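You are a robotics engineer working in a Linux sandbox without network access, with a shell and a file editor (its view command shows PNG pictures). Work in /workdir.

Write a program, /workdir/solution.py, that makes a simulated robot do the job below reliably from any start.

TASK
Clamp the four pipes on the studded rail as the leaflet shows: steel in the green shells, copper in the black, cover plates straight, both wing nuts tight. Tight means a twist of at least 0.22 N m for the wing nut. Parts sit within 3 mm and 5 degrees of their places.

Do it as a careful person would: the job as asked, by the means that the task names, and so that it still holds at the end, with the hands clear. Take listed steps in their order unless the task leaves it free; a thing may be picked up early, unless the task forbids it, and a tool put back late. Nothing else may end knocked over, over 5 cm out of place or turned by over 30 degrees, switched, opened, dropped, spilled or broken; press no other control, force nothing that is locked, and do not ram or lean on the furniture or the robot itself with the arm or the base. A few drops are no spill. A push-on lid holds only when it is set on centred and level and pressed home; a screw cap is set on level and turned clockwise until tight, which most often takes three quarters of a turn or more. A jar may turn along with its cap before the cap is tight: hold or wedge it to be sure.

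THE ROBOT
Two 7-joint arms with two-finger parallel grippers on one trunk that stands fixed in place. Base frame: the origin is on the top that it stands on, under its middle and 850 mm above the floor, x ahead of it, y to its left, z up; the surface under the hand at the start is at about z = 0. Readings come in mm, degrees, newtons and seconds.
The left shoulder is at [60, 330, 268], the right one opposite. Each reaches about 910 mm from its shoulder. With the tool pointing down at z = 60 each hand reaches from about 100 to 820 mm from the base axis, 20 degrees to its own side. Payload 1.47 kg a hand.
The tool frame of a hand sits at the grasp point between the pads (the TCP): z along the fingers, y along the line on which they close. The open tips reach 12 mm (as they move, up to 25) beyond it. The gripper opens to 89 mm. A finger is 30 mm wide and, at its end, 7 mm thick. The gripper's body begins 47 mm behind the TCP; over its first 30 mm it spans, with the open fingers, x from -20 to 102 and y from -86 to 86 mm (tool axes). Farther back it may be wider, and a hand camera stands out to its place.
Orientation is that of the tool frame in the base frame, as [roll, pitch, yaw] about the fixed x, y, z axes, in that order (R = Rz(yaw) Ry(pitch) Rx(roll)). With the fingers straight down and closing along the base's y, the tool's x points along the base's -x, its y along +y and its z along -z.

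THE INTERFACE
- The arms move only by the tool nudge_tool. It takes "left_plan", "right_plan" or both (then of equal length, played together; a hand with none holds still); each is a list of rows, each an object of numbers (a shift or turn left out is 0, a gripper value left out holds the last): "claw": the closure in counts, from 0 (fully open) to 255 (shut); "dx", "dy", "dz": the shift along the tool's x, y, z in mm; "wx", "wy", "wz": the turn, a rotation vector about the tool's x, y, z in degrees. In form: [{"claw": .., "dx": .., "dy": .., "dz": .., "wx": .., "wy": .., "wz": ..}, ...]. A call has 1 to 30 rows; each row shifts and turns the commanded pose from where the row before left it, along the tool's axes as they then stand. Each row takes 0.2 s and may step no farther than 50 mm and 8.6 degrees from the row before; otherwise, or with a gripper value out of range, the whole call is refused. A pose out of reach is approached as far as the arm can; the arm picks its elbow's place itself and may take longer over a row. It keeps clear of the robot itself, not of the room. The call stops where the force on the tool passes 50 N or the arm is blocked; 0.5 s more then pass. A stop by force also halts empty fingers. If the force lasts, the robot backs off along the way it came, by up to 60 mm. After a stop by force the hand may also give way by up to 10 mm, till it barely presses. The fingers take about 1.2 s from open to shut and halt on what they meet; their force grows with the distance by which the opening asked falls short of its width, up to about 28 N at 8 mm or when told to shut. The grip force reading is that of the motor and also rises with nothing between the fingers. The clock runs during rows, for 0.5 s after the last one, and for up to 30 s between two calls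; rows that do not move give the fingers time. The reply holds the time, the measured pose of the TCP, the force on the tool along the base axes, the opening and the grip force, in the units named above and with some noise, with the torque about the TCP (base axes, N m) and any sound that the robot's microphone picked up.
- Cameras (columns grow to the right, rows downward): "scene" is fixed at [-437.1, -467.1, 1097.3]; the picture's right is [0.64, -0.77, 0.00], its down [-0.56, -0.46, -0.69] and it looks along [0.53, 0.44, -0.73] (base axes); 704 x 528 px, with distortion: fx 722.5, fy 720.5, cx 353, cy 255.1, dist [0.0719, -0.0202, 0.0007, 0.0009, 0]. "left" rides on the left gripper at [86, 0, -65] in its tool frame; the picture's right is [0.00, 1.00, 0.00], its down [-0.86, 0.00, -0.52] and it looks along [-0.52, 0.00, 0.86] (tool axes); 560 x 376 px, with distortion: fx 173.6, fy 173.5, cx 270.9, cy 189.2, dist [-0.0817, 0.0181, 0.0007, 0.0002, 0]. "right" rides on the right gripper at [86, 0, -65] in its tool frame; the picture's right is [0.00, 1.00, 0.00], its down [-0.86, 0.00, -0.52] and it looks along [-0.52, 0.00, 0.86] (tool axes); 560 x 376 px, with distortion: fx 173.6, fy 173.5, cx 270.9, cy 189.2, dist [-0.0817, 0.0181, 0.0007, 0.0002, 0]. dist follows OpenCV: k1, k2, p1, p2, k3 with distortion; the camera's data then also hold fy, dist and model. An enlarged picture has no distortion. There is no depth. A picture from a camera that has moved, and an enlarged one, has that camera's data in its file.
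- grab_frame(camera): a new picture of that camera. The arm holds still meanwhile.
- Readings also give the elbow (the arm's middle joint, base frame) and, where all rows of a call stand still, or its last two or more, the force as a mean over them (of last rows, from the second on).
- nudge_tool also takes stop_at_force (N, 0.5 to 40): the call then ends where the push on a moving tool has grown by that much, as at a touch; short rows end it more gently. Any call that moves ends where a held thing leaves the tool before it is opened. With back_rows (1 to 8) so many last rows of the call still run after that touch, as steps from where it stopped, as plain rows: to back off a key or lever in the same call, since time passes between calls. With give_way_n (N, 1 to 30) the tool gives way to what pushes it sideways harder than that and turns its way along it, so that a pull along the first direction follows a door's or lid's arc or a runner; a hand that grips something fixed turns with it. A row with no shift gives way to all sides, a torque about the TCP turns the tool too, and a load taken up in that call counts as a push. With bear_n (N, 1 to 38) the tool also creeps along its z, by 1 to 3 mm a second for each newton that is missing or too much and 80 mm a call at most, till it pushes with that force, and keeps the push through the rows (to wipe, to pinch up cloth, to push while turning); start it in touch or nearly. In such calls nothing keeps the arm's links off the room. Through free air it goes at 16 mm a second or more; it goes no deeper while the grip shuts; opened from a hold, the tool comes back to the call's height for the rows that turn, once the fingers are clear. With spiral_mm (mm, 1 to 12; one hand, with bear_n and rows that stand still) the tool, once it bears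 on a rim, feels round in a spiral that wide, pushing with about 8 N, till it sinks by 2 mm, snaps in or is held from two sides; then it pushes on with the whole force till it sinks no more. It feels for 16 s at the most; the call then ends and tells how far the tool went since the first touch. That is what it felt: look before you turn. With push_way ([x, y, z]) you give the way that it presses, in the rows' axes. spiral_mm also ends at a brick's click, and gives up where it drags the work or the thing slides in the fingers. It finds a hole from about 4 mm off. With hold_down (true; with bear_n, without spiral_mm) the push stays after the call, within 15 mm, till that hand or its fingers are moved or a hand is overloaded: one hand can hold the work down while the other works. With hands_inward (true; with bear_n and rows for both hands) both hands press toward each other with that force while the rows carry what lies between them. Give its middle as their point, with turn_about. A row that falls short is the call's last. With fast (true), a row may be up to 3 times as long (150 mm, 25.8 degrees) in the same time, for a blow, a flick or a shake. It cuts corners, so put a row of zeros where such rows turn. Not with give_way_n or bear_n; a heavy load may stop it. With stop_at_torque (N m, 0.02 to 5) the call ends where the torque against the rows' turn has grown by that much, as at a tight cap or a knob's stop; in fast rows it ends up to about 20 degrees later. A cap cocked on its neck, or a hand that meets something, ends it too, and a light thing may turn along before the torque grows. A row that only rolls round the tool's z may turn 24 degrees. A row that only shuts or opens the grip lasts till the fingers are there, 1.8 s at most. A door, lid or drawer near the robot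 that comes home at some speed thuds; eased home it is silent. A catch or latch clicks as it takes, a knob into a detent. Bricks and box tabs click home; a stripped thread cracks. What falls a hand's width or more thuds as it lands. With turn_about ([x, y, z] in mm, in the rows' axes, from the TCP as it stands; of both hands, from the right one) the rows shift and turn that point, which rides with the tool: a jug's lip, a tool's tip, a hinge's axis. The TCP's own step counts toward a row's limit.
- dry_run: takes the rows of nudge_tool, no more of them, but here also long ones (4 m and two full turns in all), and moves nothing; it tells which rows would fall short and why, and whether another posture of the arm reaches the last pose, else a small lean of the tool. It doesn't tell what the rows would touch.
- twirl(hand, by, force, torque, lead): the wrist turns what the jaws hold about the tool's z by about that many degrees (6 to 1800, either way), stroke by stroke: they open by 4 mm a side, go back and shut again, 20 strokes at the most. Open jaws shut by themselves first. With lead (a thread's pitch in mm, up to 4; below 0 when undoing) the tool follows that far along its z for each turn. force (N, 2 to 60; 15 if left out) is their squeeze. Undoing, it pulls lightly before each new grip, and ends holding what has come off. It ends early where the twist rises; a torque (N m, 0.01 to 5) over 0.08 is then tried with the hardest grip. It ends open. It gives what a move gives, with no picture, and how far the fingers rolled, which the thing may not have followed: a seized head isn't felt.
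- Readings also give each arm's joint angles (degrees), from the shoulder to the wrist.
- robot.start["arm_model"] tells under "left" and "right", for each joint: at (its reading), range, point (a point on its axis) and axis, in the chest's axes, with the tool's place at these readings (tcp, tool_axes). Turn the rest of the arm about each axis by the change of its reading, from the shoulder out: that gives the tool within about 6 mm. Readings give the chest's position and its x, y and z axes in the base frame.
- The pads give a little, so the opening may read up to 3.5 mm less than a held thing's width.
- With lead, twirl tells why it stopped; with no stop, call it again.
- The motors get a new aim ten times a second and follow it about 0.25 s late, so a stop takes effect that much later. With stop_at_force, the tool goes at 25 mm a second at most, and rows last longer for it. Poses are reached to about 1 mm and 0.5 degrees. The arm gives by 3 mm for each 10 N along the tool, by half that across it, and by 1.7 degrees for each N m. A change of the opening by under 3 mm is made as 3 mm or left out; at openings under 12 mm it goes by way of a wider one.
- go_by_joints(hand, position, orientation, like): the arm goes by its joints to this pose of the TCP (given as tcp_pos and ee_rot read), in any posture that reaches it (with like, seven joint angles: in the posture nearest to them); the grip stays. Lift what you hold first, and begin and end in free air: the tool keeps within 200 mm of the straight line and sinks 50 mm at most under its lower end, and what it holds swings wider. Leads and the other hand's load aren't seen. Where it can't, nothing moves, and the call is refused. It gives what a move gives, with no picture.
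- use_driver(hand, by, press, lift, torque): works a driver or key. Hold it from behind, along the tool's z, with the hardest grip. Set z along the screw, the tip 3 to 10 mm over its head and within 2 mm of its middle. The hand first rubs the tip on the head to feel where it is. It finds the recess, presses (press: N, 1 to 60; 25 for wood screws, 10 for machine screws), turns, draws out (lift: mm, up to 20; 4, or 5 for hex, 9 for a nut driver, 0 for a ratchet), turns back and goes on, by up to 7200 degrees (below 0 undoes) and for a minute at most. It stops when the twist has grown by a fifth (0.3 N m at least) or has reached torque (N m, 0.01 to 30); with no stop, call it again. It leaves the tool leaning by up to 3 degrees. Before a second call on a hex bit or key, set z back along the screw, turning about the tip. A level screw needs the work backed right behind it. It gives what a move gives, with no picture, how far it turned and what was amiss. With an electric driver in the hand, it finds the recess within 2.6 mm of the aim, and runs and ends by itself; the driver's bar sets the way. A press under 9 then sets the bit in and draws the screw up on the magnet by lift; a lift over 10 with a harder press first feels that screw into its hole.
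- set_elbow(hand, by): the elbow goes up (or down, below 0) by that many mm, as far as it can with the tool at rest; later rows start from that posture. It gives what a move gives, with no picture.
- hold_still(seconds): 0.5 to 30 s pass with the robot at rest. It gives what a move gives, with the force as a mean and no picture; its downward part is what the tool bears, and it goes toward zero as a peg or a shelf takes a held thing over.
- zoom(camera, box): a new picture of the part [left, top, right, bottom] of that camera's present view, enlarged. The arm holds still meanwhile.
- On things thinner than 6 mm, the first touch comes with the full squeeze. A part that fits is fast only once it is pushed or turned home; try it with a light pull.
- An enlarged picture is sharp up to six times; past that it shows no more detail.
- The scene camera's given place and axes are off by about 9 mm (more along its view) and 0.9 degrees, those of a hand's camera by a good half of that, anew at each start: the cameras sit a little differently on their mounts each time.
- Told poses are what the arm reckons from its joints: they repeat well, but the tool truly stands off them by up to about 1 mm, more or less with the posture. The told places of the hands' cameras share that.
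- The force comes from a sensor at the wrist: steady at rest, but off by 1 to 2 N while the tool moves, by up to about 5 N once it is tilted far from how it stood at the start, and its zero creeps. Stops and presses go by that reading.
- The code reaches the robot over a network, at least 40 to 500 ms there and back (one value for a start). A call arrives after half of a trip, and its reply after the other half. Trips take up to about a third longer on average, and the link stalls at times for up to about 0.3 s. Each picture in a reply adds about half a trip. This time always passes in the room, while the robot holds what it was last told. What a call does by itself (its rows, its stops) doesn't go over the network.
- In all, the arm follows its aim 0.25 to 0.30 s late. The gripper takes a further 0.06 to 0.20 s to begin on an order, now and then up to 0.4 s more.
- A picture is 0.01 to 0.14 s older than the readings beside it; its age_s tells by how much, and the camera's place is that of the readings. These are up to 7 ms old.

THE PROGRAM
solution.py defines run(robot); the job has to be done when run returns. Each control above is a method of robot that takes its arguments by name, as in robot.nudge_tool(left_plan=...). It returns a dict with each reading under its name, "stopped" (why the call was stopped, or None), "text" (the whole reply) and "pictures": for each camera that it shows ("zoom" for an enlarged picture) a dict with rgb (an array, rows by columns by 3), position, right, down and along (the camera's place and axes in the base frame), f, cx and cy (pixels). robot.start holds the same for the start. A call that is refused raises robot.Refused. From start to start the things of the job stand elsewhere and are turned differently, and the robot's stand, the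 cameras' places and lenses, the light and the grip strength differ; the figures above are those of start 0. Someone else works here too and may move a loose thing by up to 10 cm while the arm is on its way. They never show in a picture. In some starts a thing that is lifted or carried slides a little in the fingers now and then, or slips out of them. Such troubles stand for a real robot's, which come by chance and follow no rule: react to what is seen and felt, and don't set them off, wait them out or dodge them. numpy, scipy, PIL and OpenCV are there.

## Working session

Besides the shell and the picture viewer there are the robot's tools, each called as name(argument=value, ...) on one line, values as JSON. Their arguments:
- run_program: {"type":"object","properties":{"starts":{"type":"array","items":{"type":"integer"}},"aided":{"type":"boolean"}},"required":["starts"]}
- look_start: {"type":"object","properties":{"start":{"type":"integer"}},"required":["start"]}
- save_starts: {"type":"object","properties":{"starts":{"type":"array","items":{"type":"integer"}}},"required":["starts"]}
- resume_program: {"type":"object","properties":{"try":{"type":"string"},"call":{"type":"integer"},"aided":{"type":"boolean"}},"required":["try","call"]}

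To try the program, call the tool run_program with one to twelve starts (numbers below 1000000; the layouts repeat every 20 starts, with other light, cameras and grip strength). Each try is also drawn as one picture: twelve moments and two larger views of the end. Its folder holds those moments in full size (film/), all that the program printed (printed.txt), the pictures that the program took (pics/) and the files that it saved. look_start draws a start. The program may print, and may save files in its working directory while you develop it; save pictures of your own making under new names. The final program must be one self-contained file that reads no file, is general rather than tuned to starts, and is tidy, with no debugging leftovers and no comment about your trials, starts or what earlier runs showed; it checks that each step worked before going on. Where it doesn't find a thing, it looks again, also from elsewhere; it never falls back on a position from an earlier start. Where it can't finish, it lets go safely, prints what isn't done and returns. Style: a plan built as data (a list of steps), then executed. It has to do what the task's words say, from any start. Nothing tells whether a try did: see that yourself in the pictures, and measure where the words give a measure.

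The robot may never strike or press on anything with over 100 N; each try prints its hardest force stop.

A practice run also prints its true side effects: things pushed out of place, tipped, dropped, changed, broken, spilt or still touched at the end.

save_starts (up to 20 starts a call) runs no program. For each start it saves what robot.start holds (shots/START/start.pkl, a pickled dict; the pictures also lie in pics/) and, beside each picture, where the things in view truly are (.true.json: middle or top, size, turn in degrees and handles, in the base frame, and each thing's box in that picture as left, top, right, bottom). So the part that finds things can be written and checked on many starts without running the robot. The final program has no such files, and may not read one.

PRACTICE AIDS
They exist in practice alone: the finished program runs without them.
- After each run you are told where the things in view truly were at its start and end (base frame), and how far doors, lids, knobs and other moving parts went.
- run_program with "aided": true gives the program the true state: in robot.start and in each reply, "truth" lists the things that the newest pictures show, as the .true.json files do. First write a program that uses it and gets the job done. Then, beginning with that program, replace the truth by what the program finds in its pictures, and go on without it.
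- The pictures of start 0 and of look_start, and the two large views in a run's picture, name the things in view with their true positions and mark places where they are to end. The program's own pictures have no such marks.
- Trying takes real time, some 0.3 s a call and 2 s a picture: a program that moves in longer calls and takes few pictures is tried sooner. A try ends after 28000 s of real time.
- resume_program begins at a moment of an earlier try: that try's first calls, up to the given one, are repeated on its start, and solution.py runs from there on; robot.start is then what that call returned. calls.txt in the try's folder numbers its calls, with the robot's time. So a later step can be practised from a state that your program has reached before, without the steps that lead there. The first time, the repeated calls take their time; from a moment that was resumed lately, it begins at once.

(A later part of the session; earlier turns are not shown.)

run_program(starts=[239,240,241,243,244,245])

```text
start 239: the program ran to its end; ended at 1243 s after 645 calls; force stops 0; side effects: none; picture: runs/058_start239/film.png
truly, at the start (base frame, mm): green clamp shell middle [132.0, 8.0, 21.0], turned -102.0 degrees; green clamp shell middle [147.0, -88.0, 21.0], turned 59.0 degrees; green clamp shell middle [190.0, -170.0, 21.0], turned -90.0 degrees; green clamp shell middle [190.0, -240.0, 21.0], turned -90.0 degrees; steel pipe middle [290.0, 395.0, 32.0], turned 0.0 degrees; steel pipe middle [290.0, 451.0, 32.0], turned 0.0 degrees; black clamp shell middle [149.0, 196.0, 19.0], turned -14.0 degrees; black clamp shell middle [491.0, -86.0, 19.0], turned 108.0 degrees; black clamp shell middle [291.0, -170.0, 19.0], turned -90.0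 degrees; black clamp shell middle [291.0, -240.0, 19.0], turned -90.0 degrees; copper pipe middle [290.0, 504.0, 29.0], turned 0.0 degrees; copper pipe middle [290.0, 554.0, 29.0], turned 0.0 degrees; cover plate middle [390.0, -115.0, 24.0], turned -90.0 degrees; cover plate middle [390.0, -180.0, 24.0], turned -90.0 degrees; wing nut middle [273.0, -101.0, 20.0], turned 52.0 degrees; wing nut middle [510.0, -157.0, 20.0], turned 82.0 degrees
truly, at the end (base frame, mm): green clamp shell middle [234.0, 88.0, 125.0], turned -90.0 degrees; green clamp shell middle [235.0, 213.0, 125.0], turned 90.0 degrees; green clamp shell middle [234.0, 89.0, 143.0], turned -90.0 degrees; green clamp shell middle [235.0, 213.0, 143.0], turned -90.0 degrees; steel pipe middle [258.0, 151.0, 134.0], turned 90.0 degrees; steel pipe middle [210.0, 151.0, 134.0], turned -90.0 degrees; black clamp shell middle [235.0, 213.0, 159.0], turned -90.0 degrees; black clamp shell middle [235.0, 88.0, 159.0], turned 90.0 degrees; black clamp shell middle [235.0, 88.0, 174.0], turned -90.0 degrees; black clamp shell middle [235.0, 213.0, 174.0], turned -90.0 degrees; copper pipe middle [255.0, 150.0, 166.0], turned -90.0 degrees; copper pipe middle [215.0, 150.0, 166.0], turned -90.0 degrees; cover plate middle [234.0, 89.0, 183.0], turned 89.0 degrees; cover plate middle [235.0, 213.0, 183.0], turned 89.0 degrees; wing nut middle [235.0, 213.0, 196.0], turned -42.0 degrees; wing nut middle [234.0, 89.0, 196.0], turned -48.0 degrees
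Done: board, rail and parts found
Done: green shell, grooves up, on the left stud
Done: green shell, grooves up, on the right stud
far steel pipe: the fingers did not get hold of the steel pipe
Done: far steel pipe
Done: near steel pipe
Done: green shell, grooves down, on the left stud
Done: green shell, grooves down, on the right stud
Done: steel pipes still in their places
Done: black shell, grooves up, on the left stud
Done: black shell, grooves up, on the right stud
Done: parts drawn out of tight places
Done: far copper pipe
Done: near copper pipe
Done: black shell, grooves down, on the left stud
Done: black shell, grooves down, on the right stud
Done: copper pipes still in their places
Done: cover plate on the left stud
Done: cover plate on the right stud
Done: wing nut tight on the left stud
Done: wing nut tight on the right stud

start 240: the program ran to its end; ended at 1051 s after 586 calls; force stops 0; side effects: none; picture: runs/058_start240/film.png
truly, at the start (base frame, mm): green clamp shell middle [257.0, 82.0, 21.0], turned 23.0 degrees; green clamp shell middle [106.0, 45.0, 9.0], turned -2.0 degrees; green clamp shell middle [190.0, -70.0, 21.0], turned -90.0 degrees; green clamp shell middle [190.0, -140.0, 21.0], turned -90.0 degrees; steel pipe middle [290.0, 495.0, 32.0], turned 0.0 degrees; steel pipe middle [290.0, 551.0, 32.0], turned 0.0 degrees; black clamp shell middle [118.0, 175.0, 16.0], turned -87.0 degrees; black clamp shell middle [291.0, 0.0, 19.0], turned -90.0 degrees; black clamp shell middle [291.0, -70.0, 19.0], turned -90.0 degrees; black clamp shell middle [291.0, -140.0, 19.0], turned -90.0 degrees; copper pipe middle [290.0, 604.0, 29.0], turned 0.0 degrees; copper pipe middle [290.0, 654.0, 29.0], turned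 0.0 degrees; cover plate middle [390.0, -15.0, 24.0], turned -90.0 degrees; cover plate middle [390.0, -80.0, 24.0], turned -90.0 degrees; wing nut middle [503.0, -72.0, 20.0], turned 8.0 degrees; wing nut middle [427.0, -185.0, 10.0], turned 98.0 degrees
truly, at the end (base frame, mm): green clamp shell middle [235.0, 188.0, 125.0], turned -90.0 degrees; green clamp shell middle [235.0, 312.0, 125.0], turned -90.0 degrees; green clamp shell middle [235.0, 188.0, 143.0], turned -90.0 degrees; green clamp shell middle [235.0, 313.0, 143.0], turned -90.0 degrees; steel pipe middle [259.0, 249.0, 134.0], turned -90.0 degrees; steel pipe middle [211.0, 250.0, 134.0], turned -90.0 degrees; black clamp shell middle [235.0, 188.0, 159.0], turned -90.0 degrees; black clamp shell middle [234.0, 312.0, 159.0], turned -90.0 degrees; black clamp shell middle [235.0, 188.0, 174.0], turned -90.0 degrees; black clamp shell middle [234.0, 312.0, 174.0], turned -90.0 degrees; copper pipe middle [255.0, 250.0, 166.0], turned -90.0 degrees; copper pipe middle [215.0, 250.0, 166.0], turned -90.0 degrees; cover plate middle [234.0, 189.0, 183.0], turned 90.0 degrees; cover plate middle [234.0, 313.0, 183.0], turned -90.0 degrees; wing nut middle [235.0, 188.0, 196.0], turned -134.0 degrees; wing nut middle [235.0, 312.0, 196.0], turned 180.0 degrees
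Done: board, rail and parts found
Done: green shell, grooves up, on the left stud
Done: green shell, grooves up, on the right stud
Done: far steel pipe
Done: near steel pipe
Done: green shell, grooves down, on the left stud
Done: green shell, grooves down, on the right stud
Done: steel pipes still in their places
Done: black shell, grooves up, on the left stud
Done: black shell, grooves up, on the right stud
Done: parts drawn out of tight places
Done: far copper pipe
Done: near copper pipe
Done: black shell, grooves down, on the left stud
Done: black shell, grooves down, on the right stud
Done: copper pipes still in their places
Done: cover plate on the left stud
Done: cover plate on the right stud
Done: wing nut tight on the left stud
Done: wing nut tight on the right stud

start 241: the program ran to its end; ended at 1139 s after 674 calls; force stops 0; side effects: none; picture: runs/058_start241/film.png
truly, at the start (base frame, mm): green clamp shell middle [117.0, 170.0, 18.0], turned -42.0 degrees; green clamp shell middle [190.0, -100.0, 21.0], turned -90.0 degrees; green clamp shell middle [190.0, -170.0, 21.0], turned -90.0 degrees; green clamp shell middle [190.0, -240.0, 21.0], turned -90.0 degrees; steel pipe middle [290.0, 395.0, 32.0], turned 0.0 degrees; steel pipe middle [290.0, 451.0, 32.0], turned 0.0 degrees; black clamp shell middle [291.0, -30.0, 19.0], turned -90.0 degrees; black clamp shell middle [312.0, -95.0, 19.0], turned -17.0 degrees; black clamp shell middle [291.0, -170.0, 19.0], turned -90.0 degrees; black clamp shell middle [291.0, -240.0, 19.0], turned -90.0 degrees; copper pipe middle [290.0, 504.0, 29.0], turned 0.0 degrees; copper pipe middle [290.0, 554.0, 29.0], turned 0.0 degrees; cover plate middle [390.0, -115.0,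 24.0], turned -90.0 degrees; cover plate middle [390.0, -180.0, 24.0], turned -90.0 degrees; wing nut middle [485.0, -136.0, 20.0], turned 23.0 degrees; wing nut middle [368.0, -286.0, 9.0], turned -138.0 degrees
truly, at the end (base frame, mm): green clamp shell middle [234.0, 88.0, 125.0], turned -90.0 degrees; green clamp shell middle [234.0, 213.0, 125.0], turned -90.0 degrees; green clamp shell middle [234.0, 88.0, 143.0], turned -90.0 degrees; green clamp shell middle [234.0, 213.0, 143.0], turned 90.0 degrees; steel pipe middle [258.0, 150.0, 134.0], turned -90.0 degrees; steel pipe middle [210.0, 151.0, 134.0], turned -90.0 degrees; black clamp shell middle [234.0, 88.0, 159.0], turned -90.0 degrees; black clamp shell middle [234.0, 213.0, 159.0], turned 90.0 degrees; black clamp shell middle [234.0, 89.0, 174.0], turned -90.0 degrees; black clamp shell middle [234.0, 213.0, 174.0], turned -90.0 degrees; copper pipe middle [254.0, 150.0, 166.0], turned -90.0 degrees; copper pipe middle [214.0, 150.0, 166.0], turned -90.0 degrees; cover plate middle [235.0, 88.0, 183.0], turned 90.0 degrees; cover plate middle [235.0, 213.0, 183.0], turned 90.0 degrees; wing nut middle [234.0, 88.0, 196.0], turned -46.0 degrees; wing nut middle [235.0, 212.0, 196.0], turned -45.0 degrees
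Done: board, rail and parts found
Done: green shell, grooves up, on the left stud
Done: green shell, grooves up, on the right stud
Done: far steel pipe
Done: near steel pipe
green shell, grooves down, on the left stud: the left arm finds no free way
Done: green shell, grooves down, on the left stud
Done: green shell, grooves down, on the right stud
Done: steel pipes still in their places
Done: black shell, grooves up, on the left stud
Done: black shell, grooves up, on the right stud
Done: parts drawn out of tight places
Done: far copper pipe
Done: near copper pipe
black shell, grooves down, on the left stud: the black shell is not where it was
Done: black shell, grooves down, on the left stud
Done: black shell, grooves down, on the right stud
Done: copper pipes still in their places
Done: cover plate on the left stud
Done: cover plate on the right stud
Done: wing nut tight on the left stud
Done: wing nut tight on the right stud

start 243: the program ran to its end; ended at 1127 s after 595 calls; force stops 0; side effects: none; picture: runs/058_start243/film.png
truly, at the start (base frame, mm): green clamp shell middle [121.0, 176.0, 19.0], turned -118.0 degrees; green clamp shell middle [121.0, -103.0, 19.0], turned 110.0 degrees; green clamp shell middle [190.0, -170.0, 21.0], turned -90.0 degrees; green clamp shell middle [190.0, -240.0, 21.0], turned -90.0 degrees; steel pipe middle [290.0, 395.0, 32.0], turned 0.0 degrees; steel pipe middle [290.0, 451.0, 32.0], turned 0.0 degrees; black clamp shell middle [291.0, -30.0, 19.0], turned -90.0 degrees; black clamp shell middle [486.0, -118.0, 19.0], turned -13.0 degrees; black clamp shell middle [291.0, -170.0, 19.0], turned -90.0 degrees; black clamp shell middle [291.0, -240.0, 19.0], turned -90.0 degrees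; copper pipe middle [290.0, 504.0, 29.0], turned 0.0 degrees; copper pipe middle [290.0, 554.0, 29.0], turned 0.0 degrees; cover plate middle [390.0, -115.0, 24.0], turned -90.0 degrees; cover plate middle [390.0, -180.0, 24.0], turned -90.0 degrees; wing nut middle [404.0, -288.0, 9.0], turned 146.0 degrees; wing nut middle [496.0, -265.0, 20.0], turned 60.0 degrees
truly, at the end (base frame, mm): green clamp shell middle [236.0, 88.0, 125.0], turned -90.0 degrees; green clamp shell middle [235.0, 212.0, 125.0], turned 90.0 degrees; green clamp shell middle [236.0, 88.0, 143.0], turned -90.0 degrees; green clamp shell middle [235.0, 212.0, 143.0], turned -90.0 degrees; steel pipe middle [259.0, 152.0, 134.0], turned -90.0 degrees; steel pipe middle [211.0, 151.0, 134.0], turned -90.0 degrees; black clamp shell middle [235.0, 88.0, 159.0], turned -90.0 degrees; black clamp shell middle [235.0, 212.0, 159.0], turned 90.0 degrees; black clamp shell middle [235.0, 88.0, 174.0], turned -90.0 degrees; black clamp shell middle [235.0, 213.0, 174.0], turned -90.0 degrees; copper pipe middle [255.0, 150.0, 166.0], turned -90.0 degrees; copper pipe middle [215.0, 150.0, 166.0], turned -90.0 degrees; cover plate middle [235.0, 88.0, 183.0], turned 89.0 degrees; cover plate middle [235.0, 212.0, 183.0], turned -90.0 degrees; wing nut middle [235.0, 88.0, 196.0], turned 137.0 degrees; wing nut middle [235.0, 212.0, 196.0], turned 45.0 degrees
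Done: board, rail and parts found
Done: green shell, grooves up, on the left stud
green shell, grooves up, on the right stud: the fingers did not get hold of the green shell
green shell, grooves up, on the right stud: the green shell is not where it was
Done: green shell, grooves up, on the right stud
Done: far steel pipe
Done: near steel pipe
Done: green shell, grooves down, on the left stud
Done: green shell, grooves down, on the right stud
Done: steel pipes still in their places
Done: black shell, grooves up, on the left stud
Done: black shell, grooves up, on the right stud
Done: parts drawn out of tight places
Done: far copper pipe
Done: near copper pipe
Done: black shell, grooves down, on the left stud
Done: black shell, grooves down, on the right stud
Done: copper pipes still in their places
Done: cover plate on the left stud
Done: cover plate on the right stud
Done: wing nut tight on the left stud
Done: wing nut tight on the right stud

start 244: the program ran to its end; ended at 1060 s after 574 calls; force stops 0; side effects: none; picture: runs/058_start244/film.png
truly, at the start (base frame, mm): green clamp shell middle [106.0, 7.0, 9.0], turned -1.0 degrees; green clamp shell middle [204.0, -58.0, 21.0], turned -153.0 degrees; green clamp shell middle [190.0, -170.0, 21.0], turned -90.0 degrees; green clamp shell middle [190.0, -240.0, 21.0], turned -90.0 degrees; steel pipe middle [290.0, 395.0, 32.0], turned 0.0 degrees; steel pipe middle [290.0, 451.0, 32.0], turned 0.0 degrees; black clamp shell middle [292.0, -8.0, 19.0], turned -168.0 degrees; black clamp shell middle [291.0, -100.0, 19.0], turned -90.0 degrees; black clamp shell middle [291.0, -170.0, 19.0], turned -90.0 degrees; black clamp shell middle [291.0, -240.0, 19.0], turned -90.0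 degrees; copper pipe middle [290.0, 504.0, 29.0], turned 0.0 degrees; copper pipe middle [290.0, 554.0, 29.0], turned 0.0 degrees; cover plate middle [390.0, -115.0, 24.0], turned -90.0 degrees; cover plate middle [390.0, -180.0, 24.0], turned -90.0 degrees; wing nut middle [494.0, -271.0, 20.0], turned -20.0 degrees; wing nut middle [388.0, -230.0, 20.0], turned 17.0 degrees
truly, at the end (base frame, mm): green clamp shell middle [235.0, 88.0, 125.0], turned -90.0 degrees; green clamp shell middle [235.0, 213.0, 125.0], turned 90.0 degrees; green clamp shell middle [235.0, 88.0, 143.0], turned -90.0 degrees; green clamp shell middle [235.0, 213.0, 143.0], turned -90.0 degrees; steel pipe middle [259.0, 150.0, 134.0], turned -90.0 degrees; steel pipe middle [211.0, 150.0, 134.0], turned -90.0 degrees; black clamp shell middle [235.0, 88.0, 159.0], turned -90.0 degrees; black clamp shell middle [235.0, 213.0, 159.0], turned -90.0 degrees; black clamp shell middle [235.0, 88.0, 174.0], turned -90.0 degrees; black clamp shell middle [235.0, 212.0, 174.0], turned -90.0 degrees; copper pipe middle [255.0, 150.0, 166.0], turned -90.0 degrees; copper pipe middle [215.0, 150.0, 166.0], turned -90.0 degrees; cover plate middle [235.0, 88.0, 183.0], turned 90.0 degrees; cover plate middle [234.0, 213.0, 183.0], turned 90.0 degrees; wing nut middle [235.0, 88.0, 196.0], turned -40.0 degrees; wing nut middle [235.0, 212.0, 196.0], turned -47.0 degrees
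Done: board, rail and parts found
Done: green shell, grooves up, on the left stud
green shell, grooves up, on the right stud: the green shell needs another grip
green shell, grooves up, on the right stud: the green shell needs another grip
Done: green shell, grooves up, on the right stud
Done: far steel pipe
Done: near steel pipe
Done: green shell, grooves down, on the left stud
Done: green shell, grooves down, on the right stud
Done: steel pipes still in their places
Done: black shell, grooves up, on the left stud
black shell, grooves up, on the right stud: the right arm finds no free way
black shell, grooves up, on the right stud: the right arm finds no free way
black shell, grooves up, on the right stud: the right arm finds no free way
Done: black shell, grooves up, on the right stud
Done: parts drawn out of tight places
Done: far copper pipe
Done: near copper pipe
Done: black shell, grooves down, on the left stud
Done: black shell, grooves down, on the right stud
Done: copper pipes still in their places
Done: cover plate on the left stud
Done: cover plate on the right stud
Done: wing nut tight on the left stud
Done: wing nut tight on the right stud

start 245: the program ran to its end; ended at 1408 s after 791 calls; force stops 0; side effects: none; picture: runs/058_start245/film.png
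truly, at the start (base frame, mm): green clamp shell middle [175.0, 171.0, 20.0], turned -112.0 degrees; green clamp shell middle [240.0, -150.0, 21.0], turned -90.0 degrees; green clamp shell middle [240.0, -220.0, 21.0], turned -90.0 degrees; green clamp shell middle [240.0, -290.0, 21.0], turned -90.0 degrees; steel pipe middle [340.0, 345.0, 32.0], turned 0.0 degrees; steel pipe middle [340.0, 401.0, 32.0], turned 0.0 degrees; black clamp shell middle [200.0, 17.0, 19.0], turned -13.0 degrees; black clamp shell middle [312.0, -63.0, 19.0], turned -159.0 degrees; black clamp shell middle [341.0, -220.0, 19.0], turned -90.0 degrees; black clamp shell middle [341.0, -290.0, 19.0], turned -90.0 degrees; copper pipe middle [340.0, 454.0, 29.0], turned 0.0 degrees; copper pipe middle [340.0, 504.0, 29.0], turned 0.0 degrees; cover plate middle [440.0, -165.0, 24.0], turned -90.0 degrees; cover plate middle [440.0, -230.0, 24.0], turned -90.0 degrees; wing nut middle [471.0, -289.0, 20.0], turned -175.0 degrees; wing nut middle [530.0, -139.0, 20.0], turned -33.0 degrees
truly, at the end (base frame, mm): green clamp shell middle [285.0, 39.0, 143.0], turned 90.0 degrees; green clamp shell middle [285.0, 163.0, 125.0], turned -90.0 degrees; green clamp shell middle [285.0, 162.0, 143.0], turned -90.0 degrees; green clamp shell middle [285.0, 38.0, 125.0], turned -90.0 degrees; steel pipe middle [309.0, 100.0, 134.0], turned -90.0 degrees; steel pipe middle [261.0, 101.0, 134.0], turned -90.0 degrees; black clamp shell middle [285.0, 163.0, 159.0], turned 90.0 degrees; black clamp shell middle [285.0, 39.0, 159.0], turned -90.0 degrees; black clamp shell middle [285.0, 39.0, 174.0], turned -90.0 degrees; black clamp shell middle [285.0, 163.0, 174.0], turned -90.0 degrees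; copper pipe middle [305.0, 101.0, 166.0], turned -90.0 degrees; copper pipe middle [265.0, 101.0, 166.0], turned -90.0 degrees; cover plate middle [285.0, 39.0, 183.0], turned 90.0 degrees; cover plate middle [284.0, 163.0, 183.0], turned 90.0 degrees; wing nut middle [285.0, 162.0, 196.0], turned -45.0 degrees; wing nut middle [285.0, 38.0, 196.0], turned 135.0 degrees
Done: board, rail and parts found
Done: green shell, grooves up, on the left stud
green shell, grooves up, on the right stud: the green shell slipped out of the fingers
Done: green shell, grooves up, on the right stud
Done: far steel pipe
Done: near steel pipe
Done: green shell, grooves down, on the left stud
Done: green shell, grooves down, on the right stud
Done: steel pipes still in their places
black shell, grooves up, on the left stud: the fingers did not get hold of the black shell
black shell, grooves up, on the left stud: the black shell is not where it was
Done: black shell, grooves up, on the left stud
black shell, grooves up, on the right stud: the black shell needs another push
Done: black shell, grooves up, on the right stud
Done: parts drawn out of tight places
Done: far copper pipe
Done: near copper pipe
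Done: black shell, grooves down, on the left stud
Done: black shell, grooves down, on the right stud
Done: copper pipes still in their places
Done: cover plate on the left stud
Done: cover plate on the right stud
wing nut tight on the left stud: the wing nut slipped out of the fingers
Done: wing nut tight on the left stud
Done: wing nut tight on the right stud
```

```bash
cd /workdir; cat src/*.py | cmp - solution.py && cmp solution.py runs/057_start234/solution.py && echo "same file"
```

```text
same file
```

```bash
cd /workdir; for d in runs/057_* runs/058_*; do cmp solution.py $d/solution.py && echo "$d same file, $(grep -c '^Done' $d/printed.txt) steps done"; done; cat runs/057_*/printed.txt runs/058_*/printed.txt | grep -v '^Done' | sed 's/^[^:]*: //' | sort | uniq -c
```

```text
runs/057_start234 same file, 20 steps done
runs/057_start235 same file, 20 steps done
runs/057_start237 same file, 20 steps done
runs/057_start238 same file, 20 steps done
runs/058_start239 same file, 20 steps done
runs/058_start240 same file, 20 steps done
runs/058_start241 same file, 20 steps done
runs/058_start243 same file, 20 steps done
runs/058_start244 same file, 20 steps done
runs/058_start245 same file, 20 steps done
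      2 the black shell is not where it was
      1 the black shell needs another push
      1 the fingers did not get hold of the black shell
      1 the fingers did not get hold of the green shell
      1 the fingers did not get hold of the steel pipe
      1 the fingers did not get hold of the wing nut
      1 the green shell did not come to its seat
      1 the green shell is not where it was
      2 the green shell needs another grip
      1 the green shell slipped out of the fingers
      2 the left arm finds no free way
      3 the right arm finds no free way
      1 the wing nut slipped out of the fingers
```

View /workdir/runs/058_start245/film.png

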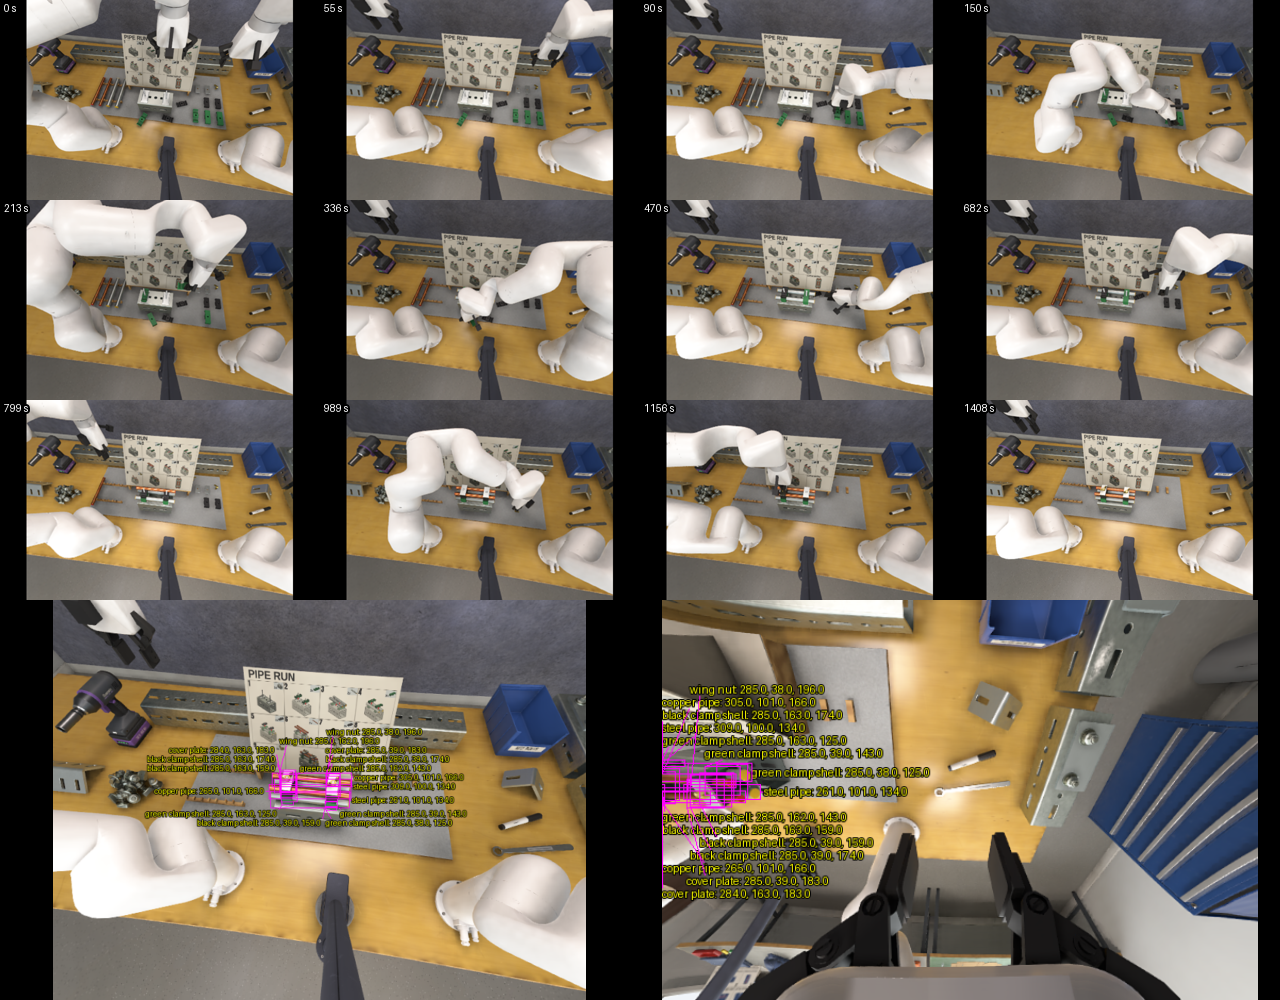

